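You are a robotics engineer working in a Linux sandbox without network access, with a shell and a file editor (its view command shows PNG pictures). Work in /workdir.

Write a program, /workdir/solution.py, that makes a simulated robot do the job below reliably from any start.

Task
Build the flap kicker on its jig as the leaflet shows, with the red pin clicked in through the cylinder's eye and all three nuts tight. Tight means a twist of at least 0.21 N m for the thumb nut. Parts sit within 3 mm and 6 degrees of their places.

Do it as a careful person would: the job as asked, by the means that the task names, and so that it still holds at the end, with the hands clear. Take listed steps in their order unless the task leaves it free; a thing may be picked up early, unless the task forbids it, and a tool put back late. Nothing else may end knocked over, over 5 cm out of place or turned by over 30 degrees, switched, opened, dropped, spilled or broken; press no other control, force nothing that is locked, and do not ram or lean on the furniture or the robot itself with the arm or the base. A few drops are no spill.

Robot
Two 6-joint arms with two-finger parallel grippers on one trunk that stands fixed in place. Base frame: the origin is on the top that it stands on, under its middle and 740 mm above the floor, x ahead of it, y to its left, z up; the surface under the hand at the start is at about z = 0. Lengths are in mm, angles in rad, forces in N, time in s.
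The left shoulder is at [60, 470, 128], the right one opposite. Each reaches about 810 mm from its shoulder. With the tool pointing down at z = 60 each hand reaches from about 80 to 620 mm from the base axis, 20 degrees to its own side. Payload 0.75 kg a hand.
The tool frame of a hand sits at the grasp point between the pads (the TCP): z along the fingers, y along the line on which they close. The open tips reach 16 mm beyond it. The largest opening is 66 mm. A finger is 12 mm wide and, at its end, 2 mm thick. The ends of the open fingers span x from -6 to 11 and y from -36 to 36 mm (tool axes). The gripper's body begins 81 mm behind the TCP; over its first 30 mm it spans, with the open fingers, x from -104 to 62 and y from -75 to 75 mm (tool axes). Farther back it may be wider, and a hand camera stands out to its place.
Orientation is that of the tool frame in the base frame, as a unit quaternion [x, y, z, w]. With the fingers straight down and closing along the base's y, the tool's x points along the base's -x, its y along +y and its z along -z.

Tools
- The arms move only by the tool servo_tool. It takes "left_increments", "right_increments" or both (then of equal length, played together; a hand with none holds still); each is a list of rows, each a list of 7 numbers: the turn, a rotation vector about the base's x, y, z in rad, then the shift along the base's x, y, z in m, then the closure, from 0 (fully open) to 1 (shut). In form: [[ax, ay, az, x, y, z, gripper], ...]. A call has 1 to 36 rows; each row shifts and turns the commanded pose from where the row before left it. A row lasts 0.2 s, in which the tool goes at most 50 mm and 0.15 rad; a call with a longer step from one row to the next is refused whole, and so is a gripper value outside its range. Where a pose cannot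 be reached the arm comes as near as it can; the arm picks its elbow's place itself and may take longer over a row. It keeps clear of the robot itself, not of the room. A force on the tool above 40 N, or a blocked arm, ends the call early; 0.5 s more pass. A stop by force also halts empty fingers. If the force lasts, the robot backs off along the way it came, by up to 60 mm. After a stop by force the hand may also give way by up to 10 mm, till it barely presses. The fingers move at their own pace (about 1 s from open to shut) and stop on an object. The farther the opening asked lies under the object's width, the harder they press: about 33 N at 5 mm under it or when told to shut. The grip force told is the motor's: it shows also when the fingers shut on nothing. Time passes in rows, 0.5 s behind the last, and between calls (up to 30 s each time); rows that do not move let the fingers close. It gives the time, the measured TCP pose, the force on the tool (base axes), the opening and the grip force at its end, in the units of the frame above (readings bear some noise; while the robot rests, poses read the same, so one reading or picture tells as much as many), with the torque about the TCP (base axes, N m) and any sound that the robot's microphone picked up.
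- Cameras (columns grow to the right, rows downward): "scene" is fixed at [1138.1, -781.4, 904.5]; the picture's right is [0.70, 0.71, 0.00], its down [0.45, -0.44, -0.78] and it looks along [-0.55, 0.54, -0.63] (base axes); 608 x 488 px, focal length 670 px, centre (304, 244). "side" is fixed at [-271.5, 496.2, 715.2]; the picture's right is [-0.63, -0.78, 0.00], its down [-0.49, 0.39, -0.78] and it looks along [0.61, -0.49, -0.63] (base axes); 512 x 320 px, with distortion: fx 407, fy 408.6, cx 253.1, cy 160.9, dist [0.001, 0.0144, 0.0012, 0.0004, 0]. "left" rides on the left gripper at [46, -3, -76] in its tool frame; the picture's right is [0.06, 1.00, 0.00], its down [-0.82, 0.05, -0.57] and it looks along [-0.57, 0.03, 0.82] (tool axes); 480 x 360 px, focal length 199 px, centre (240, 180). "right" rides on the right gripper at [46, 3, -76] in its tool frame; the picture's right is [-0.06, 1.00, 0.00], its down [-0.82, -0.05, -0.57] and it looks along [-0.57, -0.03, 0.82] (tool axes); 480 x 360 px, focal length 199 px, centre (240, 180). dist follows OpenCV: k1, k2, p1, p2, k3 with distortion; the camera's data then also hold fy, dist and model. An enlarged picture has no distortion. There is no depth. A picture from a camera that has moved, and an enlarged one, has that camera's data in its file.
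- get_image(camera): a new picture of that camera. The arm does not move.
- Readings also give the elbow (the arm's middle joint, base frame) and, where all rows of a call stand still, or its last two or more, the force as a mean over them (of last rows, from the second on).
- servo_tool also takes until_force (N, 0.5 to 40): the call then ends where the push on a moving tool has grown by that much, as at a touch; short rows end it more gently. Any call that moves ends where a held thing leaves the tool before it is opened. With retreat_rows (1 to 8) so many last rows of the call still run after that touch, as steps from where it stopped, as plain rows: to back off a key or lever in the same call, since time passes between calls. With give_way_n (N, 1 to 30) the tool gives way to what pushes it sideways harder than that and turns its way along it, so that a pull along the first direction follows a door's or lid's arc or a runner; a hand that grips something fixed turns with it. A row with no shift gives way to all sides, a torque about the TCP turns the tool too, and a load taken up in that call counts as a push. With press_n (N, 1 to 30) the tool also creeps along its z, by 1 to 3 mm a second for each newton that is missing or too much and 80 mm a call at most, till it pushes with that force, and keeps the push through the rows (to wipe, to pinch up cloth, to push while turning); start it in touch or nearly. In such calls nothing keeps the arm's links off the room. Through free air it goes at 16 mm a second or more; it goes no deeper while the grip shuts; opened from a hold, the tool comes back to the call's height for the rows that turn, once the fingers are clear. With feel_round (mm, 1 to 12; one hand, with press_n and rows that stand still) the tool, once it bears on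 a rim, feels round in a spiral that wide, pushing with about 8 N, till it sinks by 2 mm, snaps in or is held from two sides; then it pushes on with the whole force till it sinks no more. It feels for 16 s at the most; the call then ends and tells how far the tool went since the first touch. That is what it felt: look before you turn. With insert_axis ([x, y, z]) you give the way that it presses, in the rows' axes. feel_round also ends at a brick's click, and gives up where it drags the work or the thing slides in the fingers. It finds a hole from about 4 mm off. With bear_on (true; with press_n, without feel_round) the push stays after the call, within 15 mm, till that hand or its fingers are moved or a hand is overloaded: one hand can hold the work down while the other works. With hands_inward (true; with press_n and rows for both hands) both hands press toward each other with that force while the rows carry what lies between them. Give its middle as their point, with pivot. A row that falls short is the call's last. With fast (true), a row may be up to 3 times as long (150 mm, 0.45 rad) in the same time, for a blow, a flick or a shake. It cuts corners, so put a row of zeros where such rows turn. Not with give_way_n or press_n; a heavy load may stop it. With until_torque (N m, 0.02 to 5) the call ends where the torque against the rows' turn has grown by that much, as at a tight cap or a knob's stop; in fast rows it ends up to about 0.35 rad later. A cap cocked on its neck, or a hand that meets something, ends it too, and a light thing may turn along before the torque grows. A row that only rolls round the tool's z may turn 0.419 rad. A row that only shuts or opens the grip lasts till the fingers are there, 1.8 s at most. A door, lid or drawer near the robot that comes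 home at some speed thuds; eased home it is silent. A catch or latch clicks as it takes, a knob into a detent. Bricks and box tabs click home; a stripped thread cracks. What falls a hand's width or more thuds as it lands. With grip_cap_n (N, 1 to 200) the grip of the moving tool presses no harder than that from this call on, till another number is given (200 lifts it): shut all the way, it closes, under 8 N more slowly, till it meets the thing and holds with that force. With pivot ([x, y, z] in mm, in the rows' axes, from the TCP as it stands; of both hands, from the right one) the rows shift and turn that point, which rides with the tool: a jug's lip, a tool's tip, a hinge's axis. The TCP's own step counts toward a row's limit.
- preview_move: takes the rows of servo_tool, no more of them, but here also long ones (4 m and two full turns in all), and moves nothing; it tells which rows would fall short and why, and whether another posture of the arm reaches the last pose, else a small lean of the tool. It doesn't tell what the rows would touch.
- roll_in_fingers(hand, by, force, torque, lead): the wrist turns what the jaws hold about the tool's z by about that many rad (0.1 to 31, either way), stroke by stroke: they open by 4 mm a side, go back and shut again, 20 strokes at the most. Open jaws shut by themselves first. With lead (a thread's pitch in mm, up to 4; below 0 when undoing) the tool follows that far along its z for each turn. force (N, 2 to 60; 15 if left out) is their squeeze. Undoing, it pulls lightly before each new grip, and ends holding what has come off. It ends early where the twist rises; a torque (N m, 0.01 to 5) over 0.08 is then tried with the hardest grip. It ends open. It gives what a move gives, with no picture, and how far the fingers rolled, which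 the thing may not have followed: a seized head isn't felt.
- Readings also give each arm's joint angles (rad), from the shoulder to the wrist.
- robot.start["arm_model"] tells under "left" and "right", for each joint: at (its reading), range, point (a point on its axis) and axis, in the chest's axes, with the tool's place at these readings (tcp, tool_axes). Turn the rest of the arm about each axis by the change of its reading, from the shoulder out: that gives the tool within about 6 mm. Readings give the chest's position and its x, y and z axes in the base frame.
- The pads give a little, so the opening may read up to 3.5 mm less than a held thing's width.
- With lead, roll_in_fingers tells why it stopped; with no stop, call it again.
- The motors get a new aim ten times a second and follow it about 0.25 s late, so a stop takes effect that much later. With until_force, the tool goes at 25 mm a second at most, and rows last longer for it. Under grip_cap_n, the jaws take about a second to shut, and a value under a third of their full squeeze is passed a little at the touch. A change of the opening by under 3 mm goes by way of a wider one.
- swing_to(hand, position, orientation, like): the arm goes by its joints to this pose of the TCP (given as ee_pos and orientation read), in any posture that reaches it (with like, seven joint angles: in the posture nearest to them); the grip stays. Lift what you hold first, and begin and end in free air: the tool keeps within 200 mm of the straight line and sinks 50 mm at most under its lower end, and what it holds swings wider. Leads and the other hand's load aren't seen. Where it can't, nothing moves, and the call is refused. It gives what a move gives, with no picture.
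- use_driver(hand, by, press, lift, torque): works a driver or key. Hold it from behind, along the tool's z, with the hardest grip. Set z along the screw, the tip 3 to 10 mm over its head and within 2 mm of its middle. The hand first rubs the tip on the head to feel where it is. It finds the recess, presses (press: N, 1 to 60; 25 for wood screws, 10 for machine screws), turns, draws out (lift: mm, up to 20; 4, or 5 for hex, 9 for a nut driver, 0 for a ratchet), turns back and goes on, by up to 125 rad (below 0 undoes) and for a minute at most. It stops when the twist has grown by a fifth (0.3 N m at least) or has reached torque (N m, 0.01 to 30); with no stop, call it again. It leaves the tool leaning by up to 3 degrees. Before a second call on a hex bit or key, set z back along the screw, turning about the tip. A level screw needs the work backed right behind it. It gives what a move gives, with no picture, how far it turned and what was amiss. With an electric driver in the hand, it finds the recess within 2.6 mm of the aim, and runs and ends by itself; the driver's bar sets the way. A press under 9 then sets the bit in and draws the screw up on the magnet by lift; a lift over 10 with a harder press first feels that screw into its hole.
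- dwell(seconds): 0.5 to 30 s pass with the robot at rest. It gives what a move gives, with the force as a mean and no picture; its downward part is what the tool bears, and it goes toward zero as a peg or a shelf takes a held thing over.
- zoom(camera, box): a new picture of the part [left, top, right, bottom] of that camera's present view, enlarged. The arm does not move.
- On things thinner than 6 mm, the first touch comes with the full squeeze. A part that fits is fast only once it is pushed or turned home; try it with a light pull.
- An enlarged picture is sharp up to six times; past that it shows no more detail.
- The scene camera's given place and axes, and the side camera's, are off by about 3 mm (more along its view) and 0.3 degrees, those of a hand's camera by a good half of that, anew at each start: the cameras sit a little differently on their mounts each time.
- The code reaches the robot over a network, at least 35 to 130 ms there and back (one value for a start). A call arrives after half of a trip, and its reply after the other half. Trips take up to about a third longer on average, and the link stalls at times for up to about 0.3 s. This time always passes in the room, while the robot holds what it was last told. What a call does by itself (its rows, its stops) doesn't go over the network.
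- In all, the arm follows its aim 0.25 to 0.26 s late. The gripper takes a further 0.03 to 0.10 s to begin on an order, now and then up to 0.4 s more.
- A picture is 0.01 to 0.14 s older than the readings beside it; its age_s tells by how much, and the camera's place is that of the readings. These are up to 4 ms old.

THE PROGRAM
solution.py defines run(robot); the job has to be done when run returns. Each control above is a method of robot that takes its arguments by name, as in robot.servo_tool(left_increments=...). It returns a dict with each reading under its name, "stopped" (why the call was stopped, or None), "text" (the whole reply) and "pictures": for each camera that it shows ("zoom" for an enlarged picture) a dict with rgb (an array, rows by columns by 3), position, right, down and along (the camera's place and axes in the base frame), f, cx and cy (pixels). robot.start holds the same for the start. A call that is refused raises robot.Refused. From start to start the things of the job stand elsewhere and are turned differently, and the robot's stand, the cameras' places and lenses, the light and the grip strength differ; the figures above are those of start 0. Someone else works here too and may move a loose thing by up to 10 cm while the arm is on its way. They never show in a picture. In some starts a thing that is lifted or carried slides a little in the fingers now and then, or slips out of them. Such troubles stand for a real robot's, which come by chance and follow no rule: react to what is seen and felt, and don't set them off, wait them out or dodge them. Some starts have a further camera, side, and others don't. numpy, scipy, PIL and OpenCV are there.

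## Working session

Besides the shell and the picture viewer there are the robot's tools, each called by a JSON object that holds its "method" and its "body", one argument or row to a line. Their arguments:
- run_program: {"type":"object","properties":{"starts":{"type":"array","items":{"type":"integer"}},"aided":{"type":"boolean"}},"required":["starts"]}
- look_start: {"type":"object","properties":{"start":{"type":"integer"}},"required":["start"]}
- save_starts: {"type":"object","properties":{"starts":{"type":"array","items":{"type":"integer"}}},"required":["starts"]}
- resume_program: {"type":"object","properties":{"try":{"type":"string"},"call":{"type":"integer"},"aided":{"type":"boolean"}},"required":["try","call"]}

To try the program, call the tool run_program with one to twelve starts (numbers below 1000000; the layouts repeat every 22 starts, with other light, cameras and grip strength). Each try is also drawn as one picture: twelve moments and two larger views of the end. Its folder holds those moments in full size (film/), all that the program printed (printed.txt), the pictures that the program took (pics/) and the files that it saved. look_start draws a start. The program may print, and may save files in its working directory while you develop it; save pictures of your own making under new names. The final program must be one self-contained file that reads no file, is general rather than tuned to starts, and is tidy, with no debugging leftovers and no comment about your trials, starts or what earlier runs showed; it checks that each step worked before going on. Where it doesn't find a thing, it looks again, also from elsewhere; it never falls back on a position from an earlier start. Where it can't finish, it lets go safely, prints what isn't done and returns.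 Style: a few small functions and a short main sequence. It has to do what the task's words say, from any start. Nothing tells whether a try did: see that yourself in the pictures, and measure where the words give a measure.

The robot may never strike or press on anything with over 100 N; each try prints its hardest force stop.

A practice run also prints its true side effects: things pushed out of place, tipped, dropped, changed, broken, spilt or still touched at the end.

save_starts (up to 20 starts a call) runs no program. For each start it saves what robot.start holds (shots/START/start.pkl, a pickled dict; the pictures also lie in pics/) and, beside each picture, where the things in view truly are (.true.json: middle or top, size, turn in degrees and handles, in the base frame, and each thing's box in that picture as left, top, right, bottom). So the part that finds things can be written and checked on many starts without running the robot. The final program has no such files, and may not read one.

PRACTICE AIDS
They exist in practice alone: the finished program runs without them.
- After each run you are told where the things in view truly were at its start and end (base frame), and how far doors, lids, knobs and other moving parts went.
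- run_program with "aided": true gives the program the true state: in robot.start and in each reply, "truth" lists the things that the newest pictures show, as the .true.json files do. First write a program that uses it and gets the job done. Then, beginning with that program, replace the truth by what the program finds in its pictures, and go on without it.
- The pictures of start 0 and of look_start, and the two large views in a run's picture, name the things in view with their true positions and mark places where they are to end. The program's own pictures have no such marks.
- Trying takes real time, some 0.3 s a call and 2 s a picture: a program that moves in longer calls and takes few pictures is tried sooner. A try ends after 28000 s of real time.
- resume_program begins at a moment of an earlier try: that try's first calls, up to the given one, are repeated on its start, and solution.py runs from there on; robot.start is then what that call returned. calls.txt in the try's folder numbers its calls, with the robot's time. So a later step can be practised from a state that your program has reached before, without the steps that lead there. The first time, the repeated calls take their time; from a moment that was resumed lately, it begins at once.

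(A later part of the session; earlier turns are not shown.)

```bash
cd /workdir; cat > dev/lib0.py <<'E'
import numpy as np, cv2, pickle
from scipy.spatial.transform import Rotation as R
DOWN=R.from_quat([0,1,0,0])
def ori(yaw=0,pitch=0,roll=0):
    """yaw about base z; pitch>0 tips the fingers toward the tool's -x (ahead)"""
    return R.from_euler('z',yaw)*R.from_euler('y',-pitch)*R.from_euler('x',roll)*DOWN
class Arm:
    def __init__(s,robot,hand):
        s.robot,s.hand=robot,hand; s.r=robot.start
        s.p=np.array(s.r[hand+'_ee_pos']); s.q=R.from_quat(s.r[hand+'_orientation']); s.g=0
    def read(s): return np.array(s.r[s.hand+'_ee_pos']),R.from_quat(s.r[s.hand+'_orientation'])
    def swing(s,p,q):
        s.r=s.robot.swing_to(hand=s.hand,position=list(map(float,p)),orientation=q.as_quat().tolist()); s.p,s.q=np.array(p,float),q
        return s.r
    def go(s,p,q=None,g=None,step=30,hold=0,**kw):
        q=s.q if q is None else q
        if g is not None: s.g=g
        dp=np.array(p,float)-s.p; dr=(q*s.q.inv()).as_rotvec()
        n=max(1,int(np.ceil(max(np.linalg.norm(dp)/step,np.linalg.norm(dr)/0.12))))
        rows=[[*map(float,dr/n),*map(float,dp/n/1000),s.g]]*n+[[0]*6+[s.g]]*hold
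        s.r=s.robot.servo_tool(**{s.hand+'_increments':rows},**kw); s.p,s.q=np.array(p,float),q
        return s.r
def proj(p,X):
    d=np.asarray(X,float)-p['position']
    z=d@p['along']
    return np.stack([p['cx']+p['f']*(d@p['right'])/z,p['cy']+p['f']*(d@p['down'])/z],-1)
def zoom_at(robot,cam,uv,k,W=480,H=360):
    w,h=W/k,H/k
    x=int(np.clip(uv[0]-w/2,0,W-w)); y=int(np.clip(uv[1]-h/2,0,H-h))
    return robot.zoom(camera=cam,box=[x,y,int(x+w),int(y+h)])['pictures']['zoom']
E
cat > solution.py <<'E'
import sys; sys.path.insert(0,'/workdir/dev')
from lib0 import *
def run(robot):
    L,Rr=Arm(robot,'left'),Arm(robot,'right')
    L.swing([200,400,300],ori())
    log=[]
    def shot(a,X,k,tag):
        r=robot.dwell(seconds=0.5)
        full=robot.get_image(camera=a.hand)['pictures'][a.hand]
        z=zoom_at(robot,a.hand,proj(full,X),k)
        log.append((tag,r,full,z))
    def look(a,X,yaw,pitch,d,k,tag):
        q=ori(yaw,pitch)
        p=np.array(X)-q.apply([46,0,-76])-q.apply([-0.26,0,0.965])*d
        a.go([a.p[0],a.p[1],max(a.p[2],160)],a.q)
        a.go([p[0],p[1],max(p[2],160)],q); a.go(p,q)
        shot(a,X,k,tag)
    Rr.swing([300,-150,200],ori())
    for tag,X,k in (('sleeve',[448,-145,13],6),('bush',[495,-140,20],4),('cyl',[514,-401,18],2),('roller',[146,-204,12],5),('finger',[128,-6,13],3)):
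        look(Rr,X,0.7,0.3,170,k,tag)
        look(Rr,X,0.0,-0.1,170,k,tag)
    Rr.go([200,-250,250],ori()); Rr.swing([200,-400,300],ori())
    L.swing([300,300,200],ori())
    for tag,X,k in (('pin',[502,240,7],3),('nut',[398,325,9],6),('block',[250,335,17],3)):
        look(L,X,-0.7,0.3,170,k,tag)
        look(L,X,0.0,-0.1,170,k,tag)
    pickle.dump(log,open('log.pkl','wb'))
E
```

```text
(no output)
```

{"method": "run_program", "body": {
  "starts": [0]
}}

```text
start 0: the program ran to its end; ended at 96 s after 101 calls; force stops 0; side effects: none; picture: runs/007_start0/film.png
truly, at the start (base frame, mm): spacer sleeve middle [448.0, -145.0, 13.0], turned 173.0 degrees; spacer sleeve middle [135.0, -118.0, 13.0], turned -51.0 degrees; pivot bush middle [495.0, -140.0, 20.0], turned 172.0 degrees; flap finger middle [128.0, -6.0, 13.0], turned -96.0 degrees; nose roller middle [146.0, -204.0, 12.0], turned 41.0 degrees; air cylinder middle [514.0, -401.0, 18.0], turned 169.0 degrees; cheek plate middle [291.0, 195.0, 22.0], turned 4.0 degrees; lock pin middle [502.0, 240.0, 7.0], turned -80.0 degrees; thumb nut middle [511.0, 24.0, 9.0], turned 174.0 degrees; thumb nut middle [398.0, 325.0, 9.0], turned -69.0 degrees; thumb nut middle [315.0, 300.0, 9.0], turned -60.0 degrees; plywood rest middle [290.0, 198.0, 9.0], turned -86.0 degrees; pin block middle [250.0, 335.0, 17.0], turned -90.0 degrees; leaflet middle [681.0, -7.0, 133.0], turned -89.0 degrees
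truly, at the end (base frame, mm): spacer sleeve middle [448.0, -145.0, 13.0], turned 173.0 degrees; spacer sleeve middle [135.0, -118.0, 13.0], turned -51.0 degrees; pivot bush middle [495.0, -140.0, 20.0], turned 172.0 degrees; flap finger middle [128.0, -6.0, 13.0], turned -96.0 degrees; nose roller middle [146.0, -204.0, 12.0], turned 41.0 degrees; air cylinder middle [514.0, -401.0, 18.0], turned 169.0 degrees; cheek plate middle [291.0, 195.0, 22.0], turned 4.0 degrees; lock pin middle [502.0, 240.0, 7.0], turned -80.0 degrees; thumb nut middle [511.0, 24.0, 9.0], turned 174.0 degrees; thumb nut middle [398.0, 325.0, 9.0], turned -69.0 degrees; thumb nut middle [315.0, 300.0, 9.0], turned -60.0 degrees; pin block middle [250.0, 335.0, 17.0], turned -90.0 degrees; plywood rest middle [290.0, 198.0, 9.0], turned -86.0 degrees
```

```bash
cd /workdir; cat > dev/mont.py <<'E'
import cv2,numpy as np
def mont(ims,cols,path='/tmp/a.png',size=None,gain=1.0,labels=None):
    ims=[np.ascontiguousarray(i) for i in ims]
    if size is None: size=ims[0].shape[1::-1]
    ims=[cv2.resize(i,size,interpolation=cv2.INTER_AREA) if i.shape[1::-1]!=tuple(size) else i.copy() for i in ims]
    if labels:
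        for i,l in zip(ims,labels): cv2.putText(i,str(l),(3,14),0,0.45,(255,255,0),1)
    while len(ims)%cols: ims.append(ims[0]*0)
    m=np.vstack([np.hstack(ims[i:i+cols]) for i in range(0,len(ims),cols)])
    cv2.imwrite(path,np.clip(m[:,:,::-1]*gain,0,255).astype(np.uint8))
E
python3 - <<'E'
import sys; sys.path.insert(0,'dev')
from mont import *
import pickle
L=pickle.load(open('runs/007_start0/log.pkl','rb'))
mont([l[3]['rgb'] for l in L],4)
E
```

```text
(no output)
```

View /tmp/a.png

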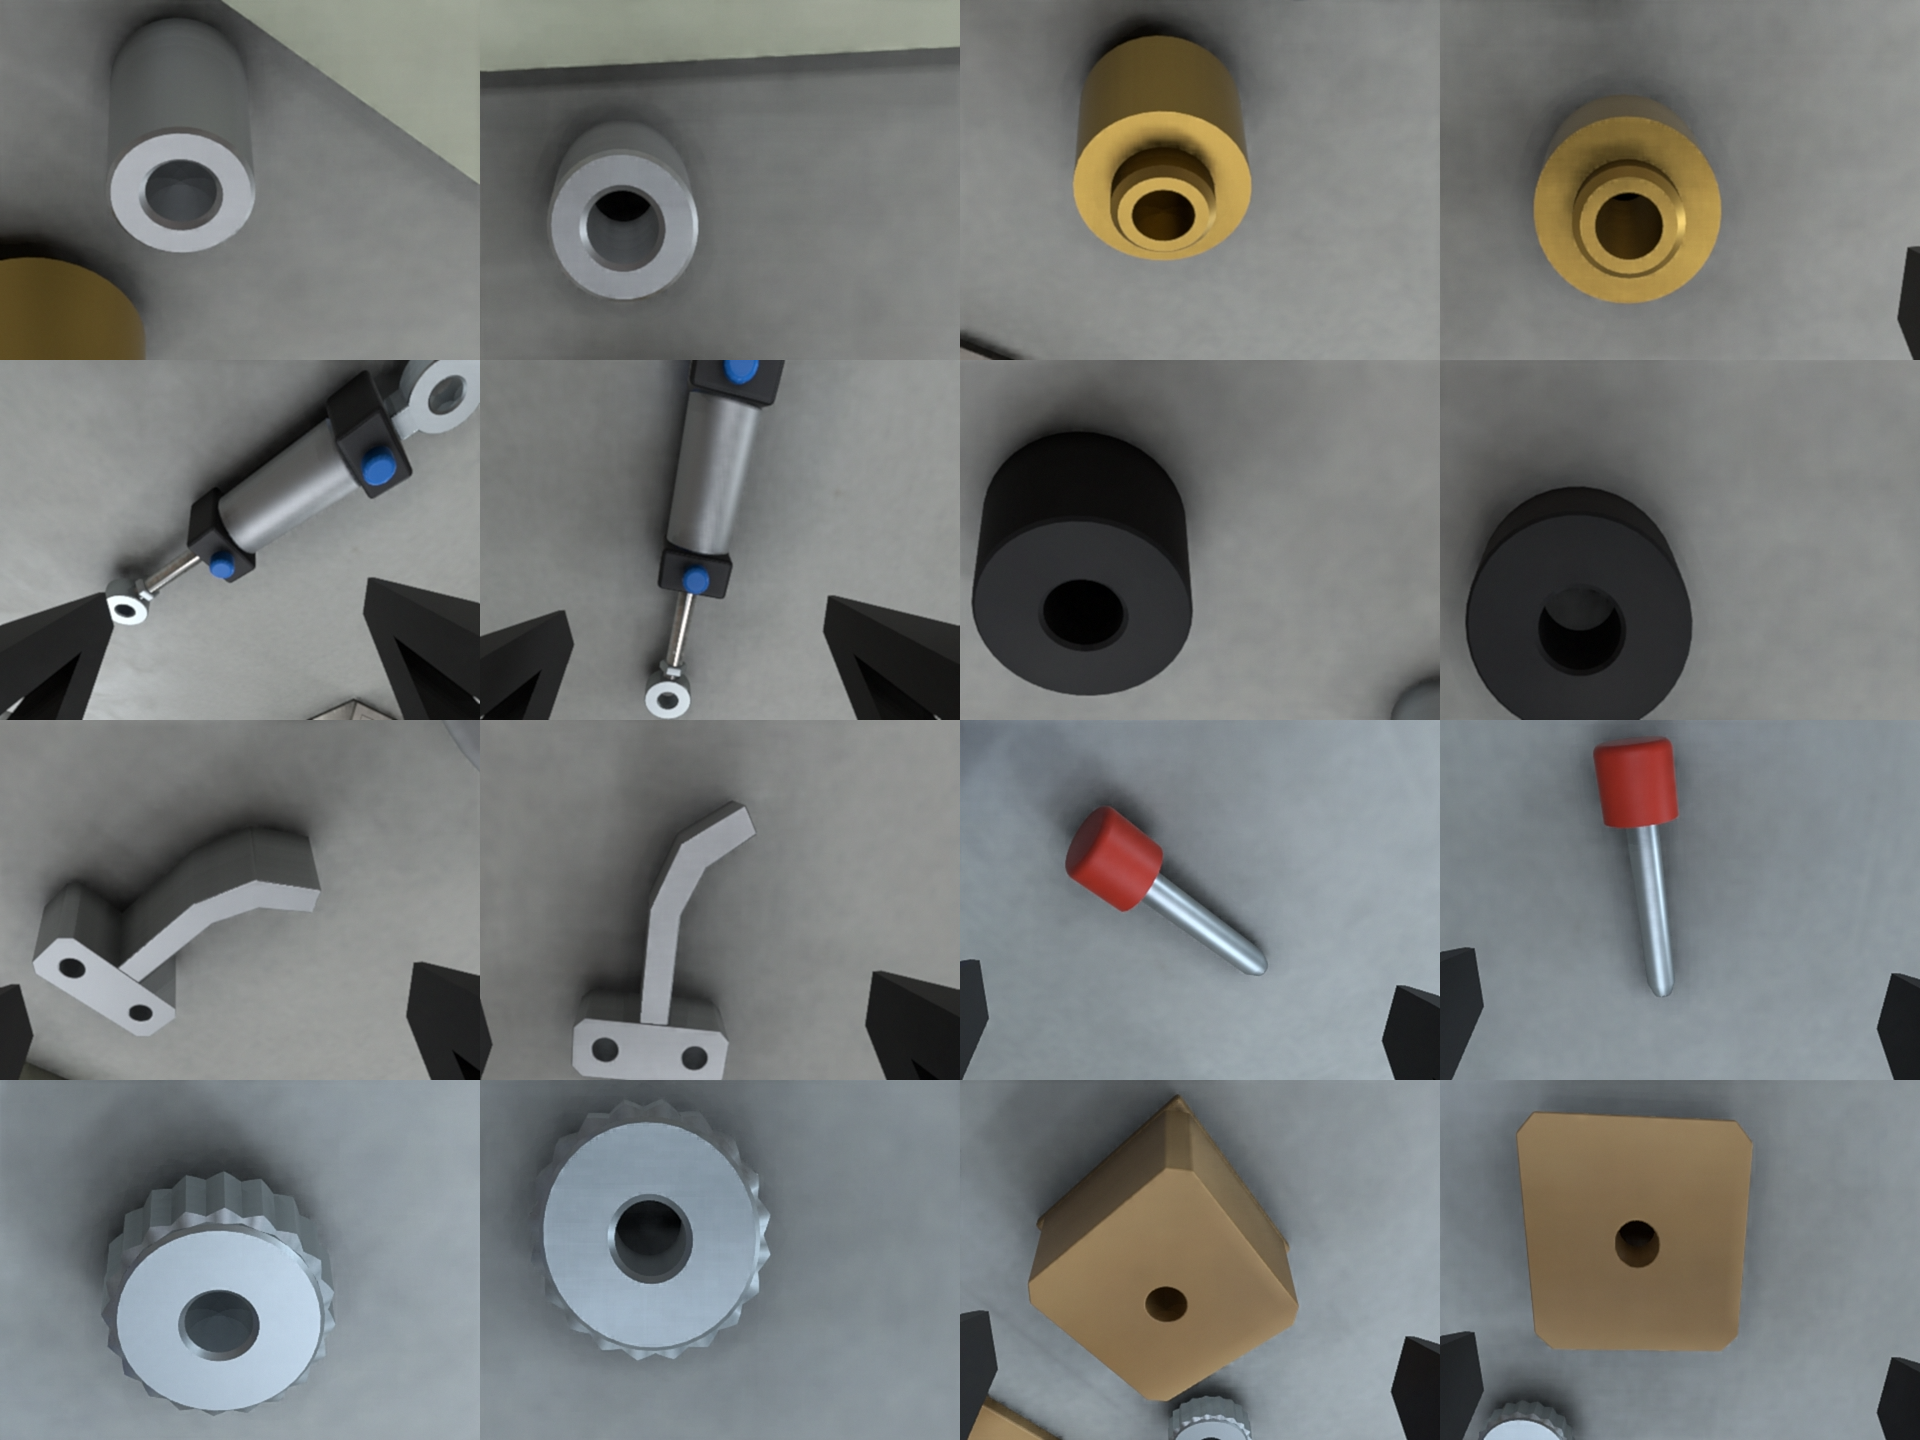

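```bash
cd /workdir; cat > solution.py <<'E'
import sys; sys.path.insert(0,'/workdir/dev')
from lib0 import *
def run(robot):
    L,Rr=Arm(robot,'left'),Arm(robot,'right')
    L.swing([200,400,300],ori()); Rr.swing([200,-400,300],ori())
    log=[]
    for cam,W,H in (('scene',608,488),('side',512,320)):
        full=robot.get_image(camera=cam)['pictures'][cam]
        zs=[zoom_at(robot,cam,proj(full,X),6,W,H) for X in ([290,-100,20],[290,50,20],[400,-100,20],[400,50,20],[230,195,22],[360,195,22])]
        log.append((cam,None,full,zs))
    def look(a,X,yaw,pitch,d,k,tag,roll=0,tiles=((0,0),)):
        q=ori(yaw,pitch,roll)
        p=np.array(X)-q.apply([46,0,-76])-q.apply([-0.26,0,0.965])*d
        a.go([p[0],p[1],max(p[2],110)],q)
        r=robot.dwell(seconds=1.5)
        full=robot.get_image(camera=a.hand)['pictures'][a.hand]
        zs=[zoom_at(robot,a.hand,np.array([240,90])+t,k) for t in tiles]
        log.append((tag,r,full,zs))
    T=((-100,0),(100,0))
    Rr.swing([300,-150,200],ori())
    for X,yaw,pitch,roll,d in (([320,-20,10],0,0,0,280),([320,-20,10],0.8,0.2,0,280),([300,-60,10],0,-0.2,0,200),([300,-20,10],0,0.4,0,200),([300,-20,10],0.5,0.6,0,220),([380,-50,10],0.9,0.3,0,200),([300,-20,10],1.57,0.5,0,220)):
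        look(Rr,X,yaw,pitch,d,2,'jigR',roll,T)
    Rr.go([200,-250,250],ori()); Rr.swing([200,-400,300],ori())
    L.swing([300,200,200],ori())
    for X,yaw,pitch,roll,d in (([320,0,10],0,0,0,280),([320,0,10],-0.8,0.2,0,280),([300,40,10],0,-0.2,0,200),([300,0,10],0,0.4,0,200),([300,0,10],-0.5,0.6,0,220),([380,0,10],-0.9,0.3,0,200),([300,0,10],-1.57,0.5,0,220)):
        look(L,X,yaw,pitch,d,2,'jigL',roll,T)
    for X,yaw,pitch,roll,d in (([290,195,22],-1.57,0,0,240),([290,195,22],-1.57,0.4,0,220),([290,195,22],-1.0,-0.2,0,220)):
        look(L,X,yaw,pitch,d,2,'plate',roll,T)
    pickle.dump(log,open('log.pkl','wb'))
E
```

```text
(no output)
```

{"method": "run_program", "body": {
  "starts": [0]
}}

```text
start 0: the program ran to its end; ended at 82 s after 105 calls; force stops 0; side effects: none; picture: runs/008_start0/film.png
truly, at the start (base frame, mm): spacer sleeve middle [448.0, -145.0, 13.0], turned 173.0 degrees; spacer sleeve middle [135.0, -118.0, 13.0], turned -51.0 degrees; pivot bush middle [495.0, -140.0, 20.0], turned 172.0 degrees; flap finger middle [128.0, -6.0, 13.0], turned -96.0 degrees; nose roller middle [146.0, -204.0, 12.0], turned 41.0 degrees; air cylinder middle [514.0, -401.0, 18.0], turned 169.0 degrees; cheek plate middle [291.0, 195.0, 22.0], turned 4.0 degrees; lock pin middle [502.0, 240.0, 7.0], turned -80.0 degrees; thumb nut middle [511.0, 24.0, 9.0], turned 174.0 degrees; thumb nut middle [398.0, 325.0, 9.0], turned -69.0 degrees; thumb nut middle [315.0, 300.0, 9.0], turned -60.0 degrees; plywood rest middle [290.0, 198.0, 9.0], turned -86.0 degrees; pin block middle [250.0, 335.0, 17.0], turned -90.0 degrees; leaflet middle [681.0, -7.0, 133.0], turned -89.0 degrees
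truly, at the end (base frame, mm): spacer sleeve middle [448.0, -145.0, 13.0], turned 173.0 degrees; spacer sleeve middle [135.0, -118.0, 13.0], turned -51.0 degrees; pivot bush middle [495.0, -140.0, 20.0], turned 172.0 degrees; flap finger middle [128.0, -6.0, 13.0], turned -96.0 degrees; nose roller middle [146.0, -204.0, 12.0], turned 41.0 degrees; air cylinder middle [514.0, -401.0, 18.0], turned 169.0 degrees; cheek plate middle [291.0, 195.0, 22.0], turned 4.0 degrees; lock pin middle [502.0, 240.0, 7.0], turned -80.0 degrees; thumb nut middle [511.0, 24.0, 9.0], turned 174.0 degrees; thumb nut middle [398.0, 325.0, 9.0], turned -69.0 degrees; thumb nut middle [315.0, 300.0, 9.0], turned -60.0 degrees; plywood rest middle [290.0, 198.0, 9.0], turned -86.0 degrees; pin block middle [250.0, 335.0, 17.0], turned -90.0 degrees; leaflet middle [681.0, -7.0, 133.0], turned -89.0 degrees
```

```bash
cd /workdir; python3 - <<'E'
import sys; sys.path.insert(0,'dev')
from mont import *
import pickle
L=pickle.load(open('runs/008_start0/log.pkl','rb'))
mont(L[0][3],3,gain=1.3)
def st(l):
    a,b=l[3]
    off=int(round(a['cx']-b['cx']))
    return np.hstack([a['rgb'][:,:off],b['rgb']])
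mont([z['rgb'] for z in L[0][3]],3,gain=1.3)
mont([st(L[i]) for i in (2,4,5,8,14,16)],2,'/tmp/b.png',gain=1.2)
E
```

```text
Traceback (most recent call last):
  File "<stdin>", line 5, in <module>
  File "/workdir/dev/mont.py", line 10, in mont
    cv2.imwrite(path,np.clip(m[:,:,::-1]*gain,0,255).astype(np.uint8))
                             ~^^^^^^^^^^
IndexError: too many indices for array: array is 2-dimensional, but 3 were indexed
```

```bash
cd /workdir; python3 - <<'E'
import sys; sys.path.insert(0,'dev')
from mont import *
import pickle
L=pickle.load(open('runs/008_start0/log.pkl','rb'))
def st(l):
    a,b=l[3]
    off=int(round(a['cx']-b['cx']))
    return np.hstack([a['rgb'][:,:off],b['rgb']])
mont([z['rgb'] for z in L[0][3][:4]],2,gain=1.3)
mont([st(L[i]) for i in (2,4,5,8,14,16)],2,'/tmp/b.png',gain=1.2)
E
```

```text
(no output)
```

View /tmp/a.png

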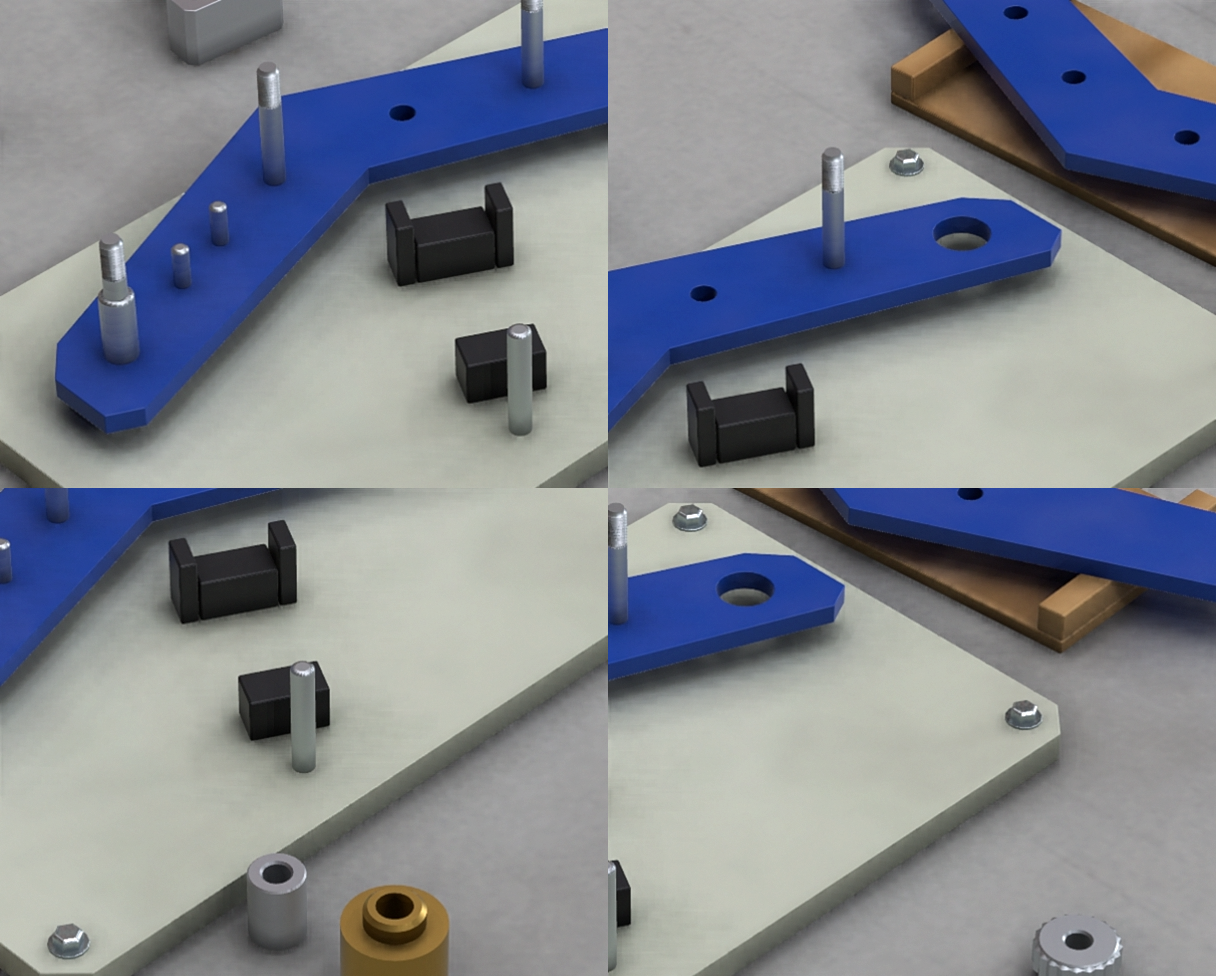

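View /tmp/b.png

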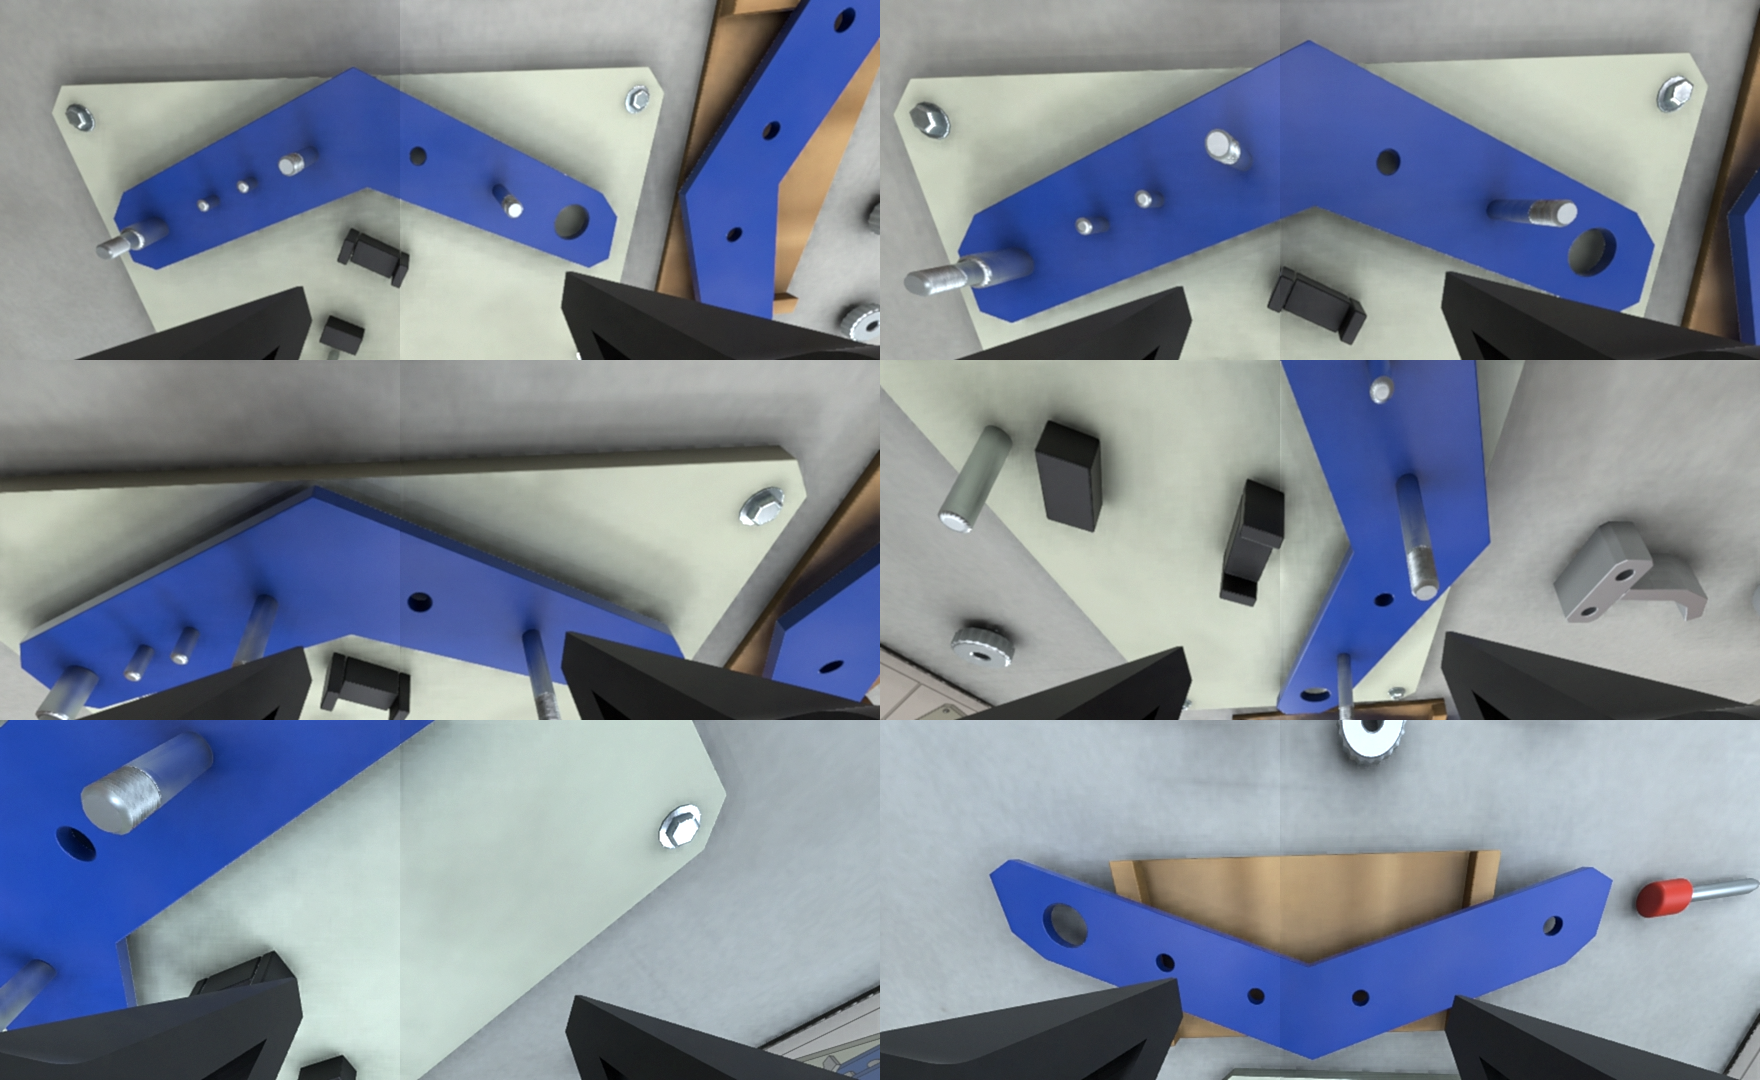

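```bash
cd /workdir
python3 - <<'E'
import sys; sys.path.insert(0,'dev')
from mont import *
from lib0 import *
import json,glob
sz={}
for f in glob.glob('shots/*/pics/*.true.json'):
    for t in json.load(open(f))['things']: sz.setdefault(t['name'],set()).add(tuple(t['size']))
print(sz)
L=pickle.load(open('runs/008_start0/log.pkl','rb'))
def ray(p,uv):
    return p['along']+p['right']*(uv[0]-p['cx'])/p['f']+p['down']*(uv[1]-p['cy'])/p['f']
def ortho(ps,z,x0,x1,y0,y1,s):
    xs=np.arange(x0,x1,1/s); ys=np.arange(y0,y1,1/s)
    X=np.stack([*np.meshgrid(xs,ys,indexing='ij'),np.full((len(xs),len(ys)),z)],-1)
    out=np.zeros(X.shape,np.uint8)
    for p in ps:
        uv=proj(p,X).astype(np.float32)
        im=cv2.remap(p['rgb'],uv[...,0]-.5,uv[...,1]-.5,cv2.INTER_LINEAR)
        h,w=p['rgb'].shape[:2]
        m=(uv[...,0]>1)&(uv[...,0]<w-1)&(uv[...,1]>1)&(uv[...,1]<h-1)
        out[m]=im[m]
    return out
ims=[]
for z in (26,):
    for k in (0,1):
        o=ortho([L[k][2]]+L[k][3],z,200,460,-200,150,2.5)
        for x in range(200,460,20): cv2.line(o,(0,int((x-200)*2.5)),(8,int((x-200)*2.5)),(255,0,0)); cv2.putText(o,str(x),(10,int((x-200)*2.5)+4),0,.35,(255,0,0))
        for y in range(-200,150,20): cv2.line(o,(int((y+200)*2.5),0),(int((y+200)*2.5),8),(255,0,0)); cv2.putText(o,str(y),(int((y+200)*2.5)-12,20),0,.35,(255,0,0))
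        ims.append(o)
mont(ims,2,gain=1.2)
E
```

```text
{'spacer sleeve': {(19.0, 18.0, 26.0)}, 'pivot bush': {(34.0, 34.0, 40.0)}, 'flap finger': {(44.0, 75.0, 25.0)}, 'nose roller': {(36.0, 34.0, 25.0)}, 'air cylinder': {(179.0, 28.0, 35.0)}, 'cheek plate': {(300.0, 110.0, 8.0)}, 'lock pin': {(18.0, 18.0, 62.0)}, 'thumb nut': {(29.0, 29.0, 17.0)}, 'plywood rest': {(100.0, 192.0, 18.0)}, 'leaflet': {(420.0, 193.0, 265.0)}, 'pin block': {(50.0, 50.0, 34.0)}}
```

View /tmp/a.png

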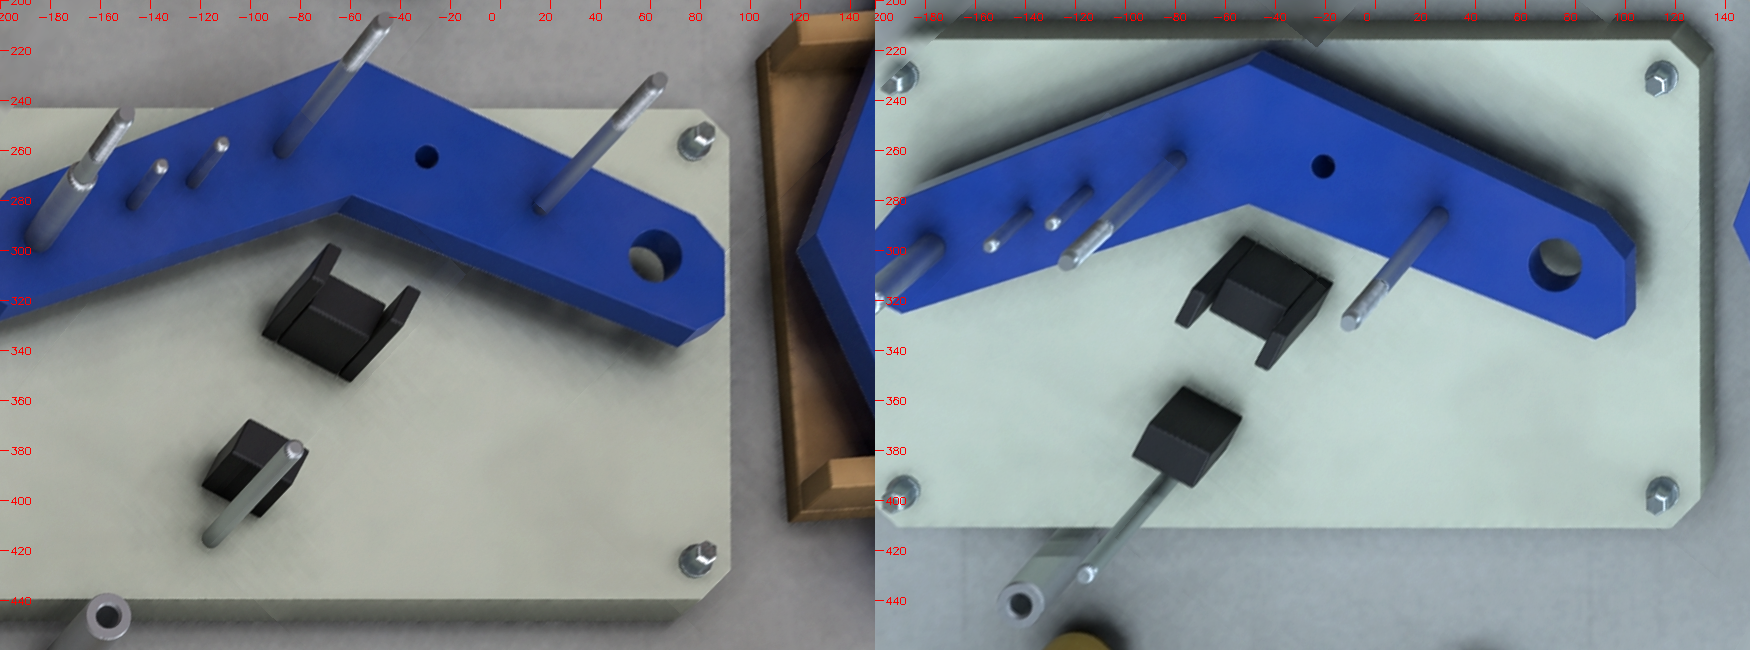

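```bash
cd /workdir; cat > dev/geo.py <<'E'
"""offline edge fitting with free geometry"""
import numpy as np, cv2
from scipy.spatial.transform import Rotation as R
from scipy.spatial import ConvexHull
def camT(p):
    T=np.eye(4); M=np.array([p['right'],p['down'],p['along']]).T
    u,_,vt=np.linalg.svd(M); T[:3,:3]=u@vt; T[:3,3]=p['position']; return T
def se3(v):
    T=np.eye(4); T[:3,:3]=R.from_rotvec(v[:3]).as_matrix(); T[:3,3]=v[3:6]; return T
def ap(T,X): return np.asarray(X)@T[:3,:3].T+T[:3,3]
def pix(p,Xc): return np.stack([p['cx']+p['f']*Xc[...,0]/Xc[...,2],p['cy']+p['f']*Xc[...,1]/Xc[...,2]],-1)
def seg(a,b,n,m=0.08):
    a,b=np.array(a,float),np.array(b,float); t=np.linspace(m,1-m,n)[:,None]
    return a+t*(b-a),np.tile((b-a)/np.linalg.norm(b-a),(n,1))
def circ(c,r,z,n=24):
    a=(np.arange(n)+.5)*2*np.pi/n
    return np.c_[c[0]+r*np.cos(a),c[1]+r*np.sin(a),np.full(n,z)],np.c_[-np.sin(a),np.cos(a),np.zeros(n)]
def sil(c,r,z0,z1,eye,n=8):
    d=eye[:2]-np.array(c); a=np.arctan2(d[1],d[0]); b=np.arccos(min(1,r/np.linalg.norm(d)))
    o=[seg([c[0]+r*np.cos(a+s*b),c[1]+r*np.sin(a+s*b),z0],[c[0]+r*np.cos(a+s*b),c[1]+r*np.sin(a+s*b),z1],n) for s in (1,-1)]
    return np.vstack([x[0] for x in o]),np.vstack([x[1] for x in o])
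def solid(poly,z0,z1):
    poly=np.array(poly); return ConvexHull(np.vstack([np.c_[poly,np.full(len(poly),z)] for z in (z0,z1)])).equations
def cyl(c,r,z0,z1): return solid(circ(c,r,0,12)[0][:,:2],z0,z1)
def hidden(P,eye,solids,grow=-0.3):
    h=np.zeros(len(P),bool); D=eye-P
    for E in solids:
        a=P@E[:,:3].T+E[:,3]-grow; b=D@E[:,:3].T
        t=-a/np.where(np.abs(b)<1e-9,1e-9,b)
        t0=np.max(np.where(b<0,t,0),1); t1=np.min(np.where(b>=0,t,1),1)
        h|=t0<t1
    return h
def chans(p):
    if 'ch' not in p:
        im=cv2.GaussianBlur(p['rgb'].astype(np.float32),(0,0),0.7)
        p['ch']=np.sqrt(im)*16
        p['blue']=(im[...,2]-im[...,0])/(im[...,2]+im[...,0]+20)*200
    return p
def measure(p,uv,n,reach,img):
    s=np.arange(-reach-1,reach+1.01,0.5); t=np.c_[-n[:,1],n[:,0]]
    prof=0
    for k in (-1,0,1):
        g=(uv[:,None]+k*t[:,None]+s[None,:,None]*n[:,None]-.5).astype(np.float32)
        prof=prof+cv2.remap(img,g[...,0],g[...,1],cv2.INTER_CUBIC,borderMode=cv2.BORDER_REPLICATE)/3
    d=prof[:,2:]-prof[:,:-2]
    g=np.linalg.norm(d,axis=-1)/1.73 if d.ndim==3 else np.abs(d)
    s=s[1:-1]; i=np.clip(np.argmax(g*np.exp(-.5*(s/reach)**2),1),1,len(s)-2); r=np.arange(len(i))
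    for _ in range(3):
        i=np.clip(i+(g[r,i+1]>g[r,i])*1-((g[r,i-1]>g[r,i])&(g[r,i+1]<=g[r,i])),1,len(s)-2)
    a,b,c=g[r,i-1],g[r,i],g[r,i+1]
    off=s[i]+0.5*np.clip(0.5*(a-c)/np.minimum(a-2*b+c,-1e-6),-1,1)
    return off,b*(b>=a)*(b>=c)
def draw(p,uv,off=None,n=None,k=1):
    im=cv2.resize(p['rgb'],None,fx=k,fy=k,interpolation=cv2.INTER_CUBIC)
    for u in uv: cv2.circle(im,(int((u[0]*k-.5)*16),int((u[1]*k-.5)*16)),14,(255,0,0),-1,cv2.LINE_AA,4)
    return im
E
cat > dev/ba.py <<'E'
import sys; sys.path.insert(0,'/workdir/dev')
from geo import *
from mont import mont
import pickle
L=pickle.load(open('/workdir/runs/008_start0/log.pkl','rb'))
G=dict(a1=23.7,a2=20.,w1=26,w2=26,l1=155,l2=160,ch=10,zt=30,th=8,zb=12,bx0=-25,bx1=175,by0=-178,by1=162,bc=12,
 big=130,bigr=10.7,pin=30,pinr=4.6,sa=80,sb=35,sc=138,d1=72,d2=98,sr=4,sh=48,cr=6,chh=25,dr=3,dh=14,px=152,py=-62,pr=4,ph=62,
 bigv=0,pinv=0,sav=0,sbv=0,scv=0,d1v=0,d2v=0,tr=3,
 kx=70,ky=-8,ka=25,kl=8,kw=20,kwi=15,kh=38,kh0=29,rx=125,ry=-35,rl=8,rw=13,rh=29)
def build(G,eye):
    g=type('g',(),G); a1,a2=np.radians([g.a1,g.a2])
    u1=np.array([np.sin(a1),np.cos(a1)]); n1=np.array([np.cos(a1),-np.sin(a1)])
    u2=np.array([np.sin(a2),-np.cos(a2)]); n2=np.array([np.cos(a2),np.sin(a2)])
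    inner=np.linalg.solve([n1,n2],[g.w1,g.w2]); outer=-inner
    A=[inner,u1*(g.l1-g.ch)+n1*g.w1,u1*g.l1+n1*(g.w1-g.ch),u1*g.l1-n1*(g.w1-g.ch),u1*(g.l1-g.ch)-n1*g.w1,outer]
    B=[outer,u2*(g.l2-g.ch)-n2*g.w2,u2*g.l2-n2*(g.w2-g.ch),u2*g.l2+n2*(g.w2-g.ch),u2*(g.l2-g.ch)+n2*g.w2,inner]
    poly=A+B[1:-1]; E=[]
    def add(x,kind): E.append((x[0],x[1],np.full(len(x[0]),kind)))
    def outline(poly,z0,z1,ns,kind,both=False):
        for i,n in enumerate(ns):
            a,b=poly[i],poly[(i+1)%len(poly)]
            out=np.array([b[1]-a[1],a[0]-b[0]])
            front=out@(eye[:2]-a)>0
            z=z0 if front and not both else z1
            add(seg([*a,z],[*b,z],n),kind)
    outline(poly,g.zt-g.th,g.zt,[30,4,8,4,36,36,4,8,4,30],1)
    base=np.array([[g.bx0+g.bc,g.by0],[g.bx1-g.bc,g.by0],[g.bx1,g.by0+g.bc],[g.bx1,g.by1-g.bc],[g.bx1-g.bc,g.by1],[g.bx0+g.bc,g.by1],[g.bx0,g.by1-g.bc],[g.bx0,g.by0+g.bc]])
    outline(base,0,g.zb,[30,4,50,4,30,4,50,4],0,True)
    S=[solid(A,g.zt-g.th,g.zt),solid(B,g.zt-g.th,g.zt)]
    add(circ(u1*g.big+n1*g.bigv,g.bigr,g.zt,32),0); add(circ(u1*g.pin+n1*g.pinv,g.pinr,g.zt,20),0)
    for c in (u1*g.sa+n1*g.sav,u2*g.sb+n2*g.sbv):
        add(sil(c,g.sr,g.zt+12,g.zt+g.sh-2,eye,10),0); add(circ(c,g.tr,g.zt+g.sh,16),0); S.append(cyl(c,g.sr,g.zt,g.zt+g.sh-1))
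    c=u2*g.sc+n2*g.scv
    add(sil(c,g.cr,g.zt+8,g.zt+g.chh-2,eye,6),0); add(sil(c,g.sr,g.zt+g.chh+2,g.zt+g.sh-2,eye,6),0); add(circ(c,g.tr,g.zt+g.sh,16),0)
    S+=[cyl(c,g.cr,g.zt,g.zt+g.chh),cyl(c,g.sr,g.zt,g.zt+g.sh-1)]
    for c in (u2*g.d1+n2*g.d1v,u2*g.d2+n2*g.d2v):
        add(sil(c,g.dr,g.zt+4,g.zt+g.dh-1,eye,5),0); add(circ(c,g.dr-1,g.zt+g.dh,10),0); S.append(cyl(c,g.dr,g.zt,g.zt+g.dh-1))
    c=np.array([g.px,g.py]); add(sil(c,g.pr,g.zb+5,g.ph-2,eye,12),0); add(circ(c,g.pr-1,g.ph,12),0); S.append(cyl(c,g.pr,g.zb,g.ph-1))
    ka=np.radians(g.ka); u=np.array([np.cos(ka),-np.sin(ka)]); v=np.array([np.sin(ka),np.cos(ka)])
    for c,l,w0,w1,h in (([g.kx,g.ky],g.kl,g.kwi,g.kw,g.kh),([g.kx,g.ky],g.kl,-g.kw,-g.kwi,g.kh),([g.kx,g.ky],g.kl,-g.kwi,g.kwi,g.kh0),([g.rx,g.ry],g.rl,-g.rw,g.rw,g.rh)):
        P=[c+a*u+b*v for a,b in ((-l,w0),(l,w0),(l,w1),(-l,w1))]
        outline(P,g.zb,h,[4,4,4,4],0); S.append(solid(P,g.zb,h))
    return [np.concatenate([e[i] for e in E]) for i in range(3)],S
E
cat > dev/ba_init.py <<'E'
exec(open('/workdir/dev/ba.py').read())
J=se3([0,0,0,252,-52,0])
views=[]
for tag,r,full,zs in L:
    if tag=='plate': continue
    ps=zs if r is None else [full]+zs
    views.append(dict(tag=tag,r=r,ps=[chans(p) for p in ps],T=np.linalg.inv(J)@camT(full),read=camT(full)))
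def fingers(p):
    if 'fm' not in p:
        m=(p['rgb'].max(-1)<75)&(np.ptp(p['rgb'].astype(int),axis=-1)<20)
        n,lab,st,_=cv2.connectedComponentsWithStats(m.astype(np.uint8))
        keep=[i for i in range(1,n) if st[i,1]+st[i,3]>=p['rgb'].shape[0] and st[i,4]>500]
        p['fm']=cv2.dilate(np.isin(lab,keep).astype(np.uint8),np.ones((13,13)))
    return p['fm']
def obs(v,G,reach,blue_only=False):
    eye=v['T'][:3,3]; (P,T,K),S=build(G,eye); vis=~hidden(P,eye,S); Ti=np.linalg.inv(v['T']); out=[]
    if blue_only: vis&=K==1
    for p in v['ps']:
        Xc=ap(Ti,P); uv=pix(p,Xc); t=pix(p,ap(Ti,P+.1*T))-uv; t/=np.linalg.norm(t,axis=1)[:,None]; n=np.c_[t[:,1],-t[:,0]]
        h,w=p['rgb'].shape[:2]
        ok=vis&(Xc[:,2]>20)&(uv[:,0]>4)&(uv[:,0]<w-4)&(uv[:,1]>4)&(uv[:,1]<h-4)
        i=np.flatnonzero(ok)
        if v['r'] is not None: i=i[fingers(p)[uv[i,1].astype(int),uv[i,0].astype(int)]==0]
        if not len(i): continue
        rr=max(2,reach*p['f']/np.median(Xc[i,2]))
        off,s=measure(p,uv[i],n[i],rr,p['ch'])
        if blue_only:
            off,s=measure(p,uv[i],n[i],rr,p['blue'])
        g=s>(10 if blue_only else 4)
        out.append((p,i[g],uv[i][g]+off[g,None]*n[i][g],n[i][g]))
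    return out
def res(v,T,G,o,P=None):
    if P is None: P=build(G,v['T'][:3,3])[0][0]
    Xc=ap(np.linalg.inv(T),P)
    return np.concatenate([((pix(p,Xc[i])-m)*n).sum(1) for p,i,m,n in o])
from scipy.optimize import least_squares
for v in views:
    for reach in (25,20,15,10,6,4,3,2):
        o=obs(v,G,reach,True); P=build(G,v['T'][:3,3])[0][0]
        f=lambda x: np.r_[res(v,v['T']@se3(x),G,o,P),x[:3]*50,x[3:]*(.5 if v['r'] else 2)]
        s=least_squares(f,np.zeros(6),loss='soft_l1',f_scale=reach/3,x_scale=[.01]*3+[1]*3)
        v['T']=v['T']@se3(s.x)
def show(idx,G):
    ims=[]
    for k,j in idx:
        v=views[k]; p=v['ps'][j]; eye=v['T'][:3,3]; (P,T,K),S=build(G,eye); vis=~hidden(P,eye,S)
        ims.append(draw(p,pix(p,ap(np.linalg.inv(v['T']),P[vis])),k=2))
    mont(ims,3,size=(640,480),gain=1.2)
if __name__=='__main__':
    pickle.dump([v['T'] for v in views],open('/tmp/T0.pkl','wb'))
    show([(0,0),(0,1),(0,2),(2,1),(2,2),(8,1)],G)
E
python3 dev/ba_init.py
```

```text
(no output)
```

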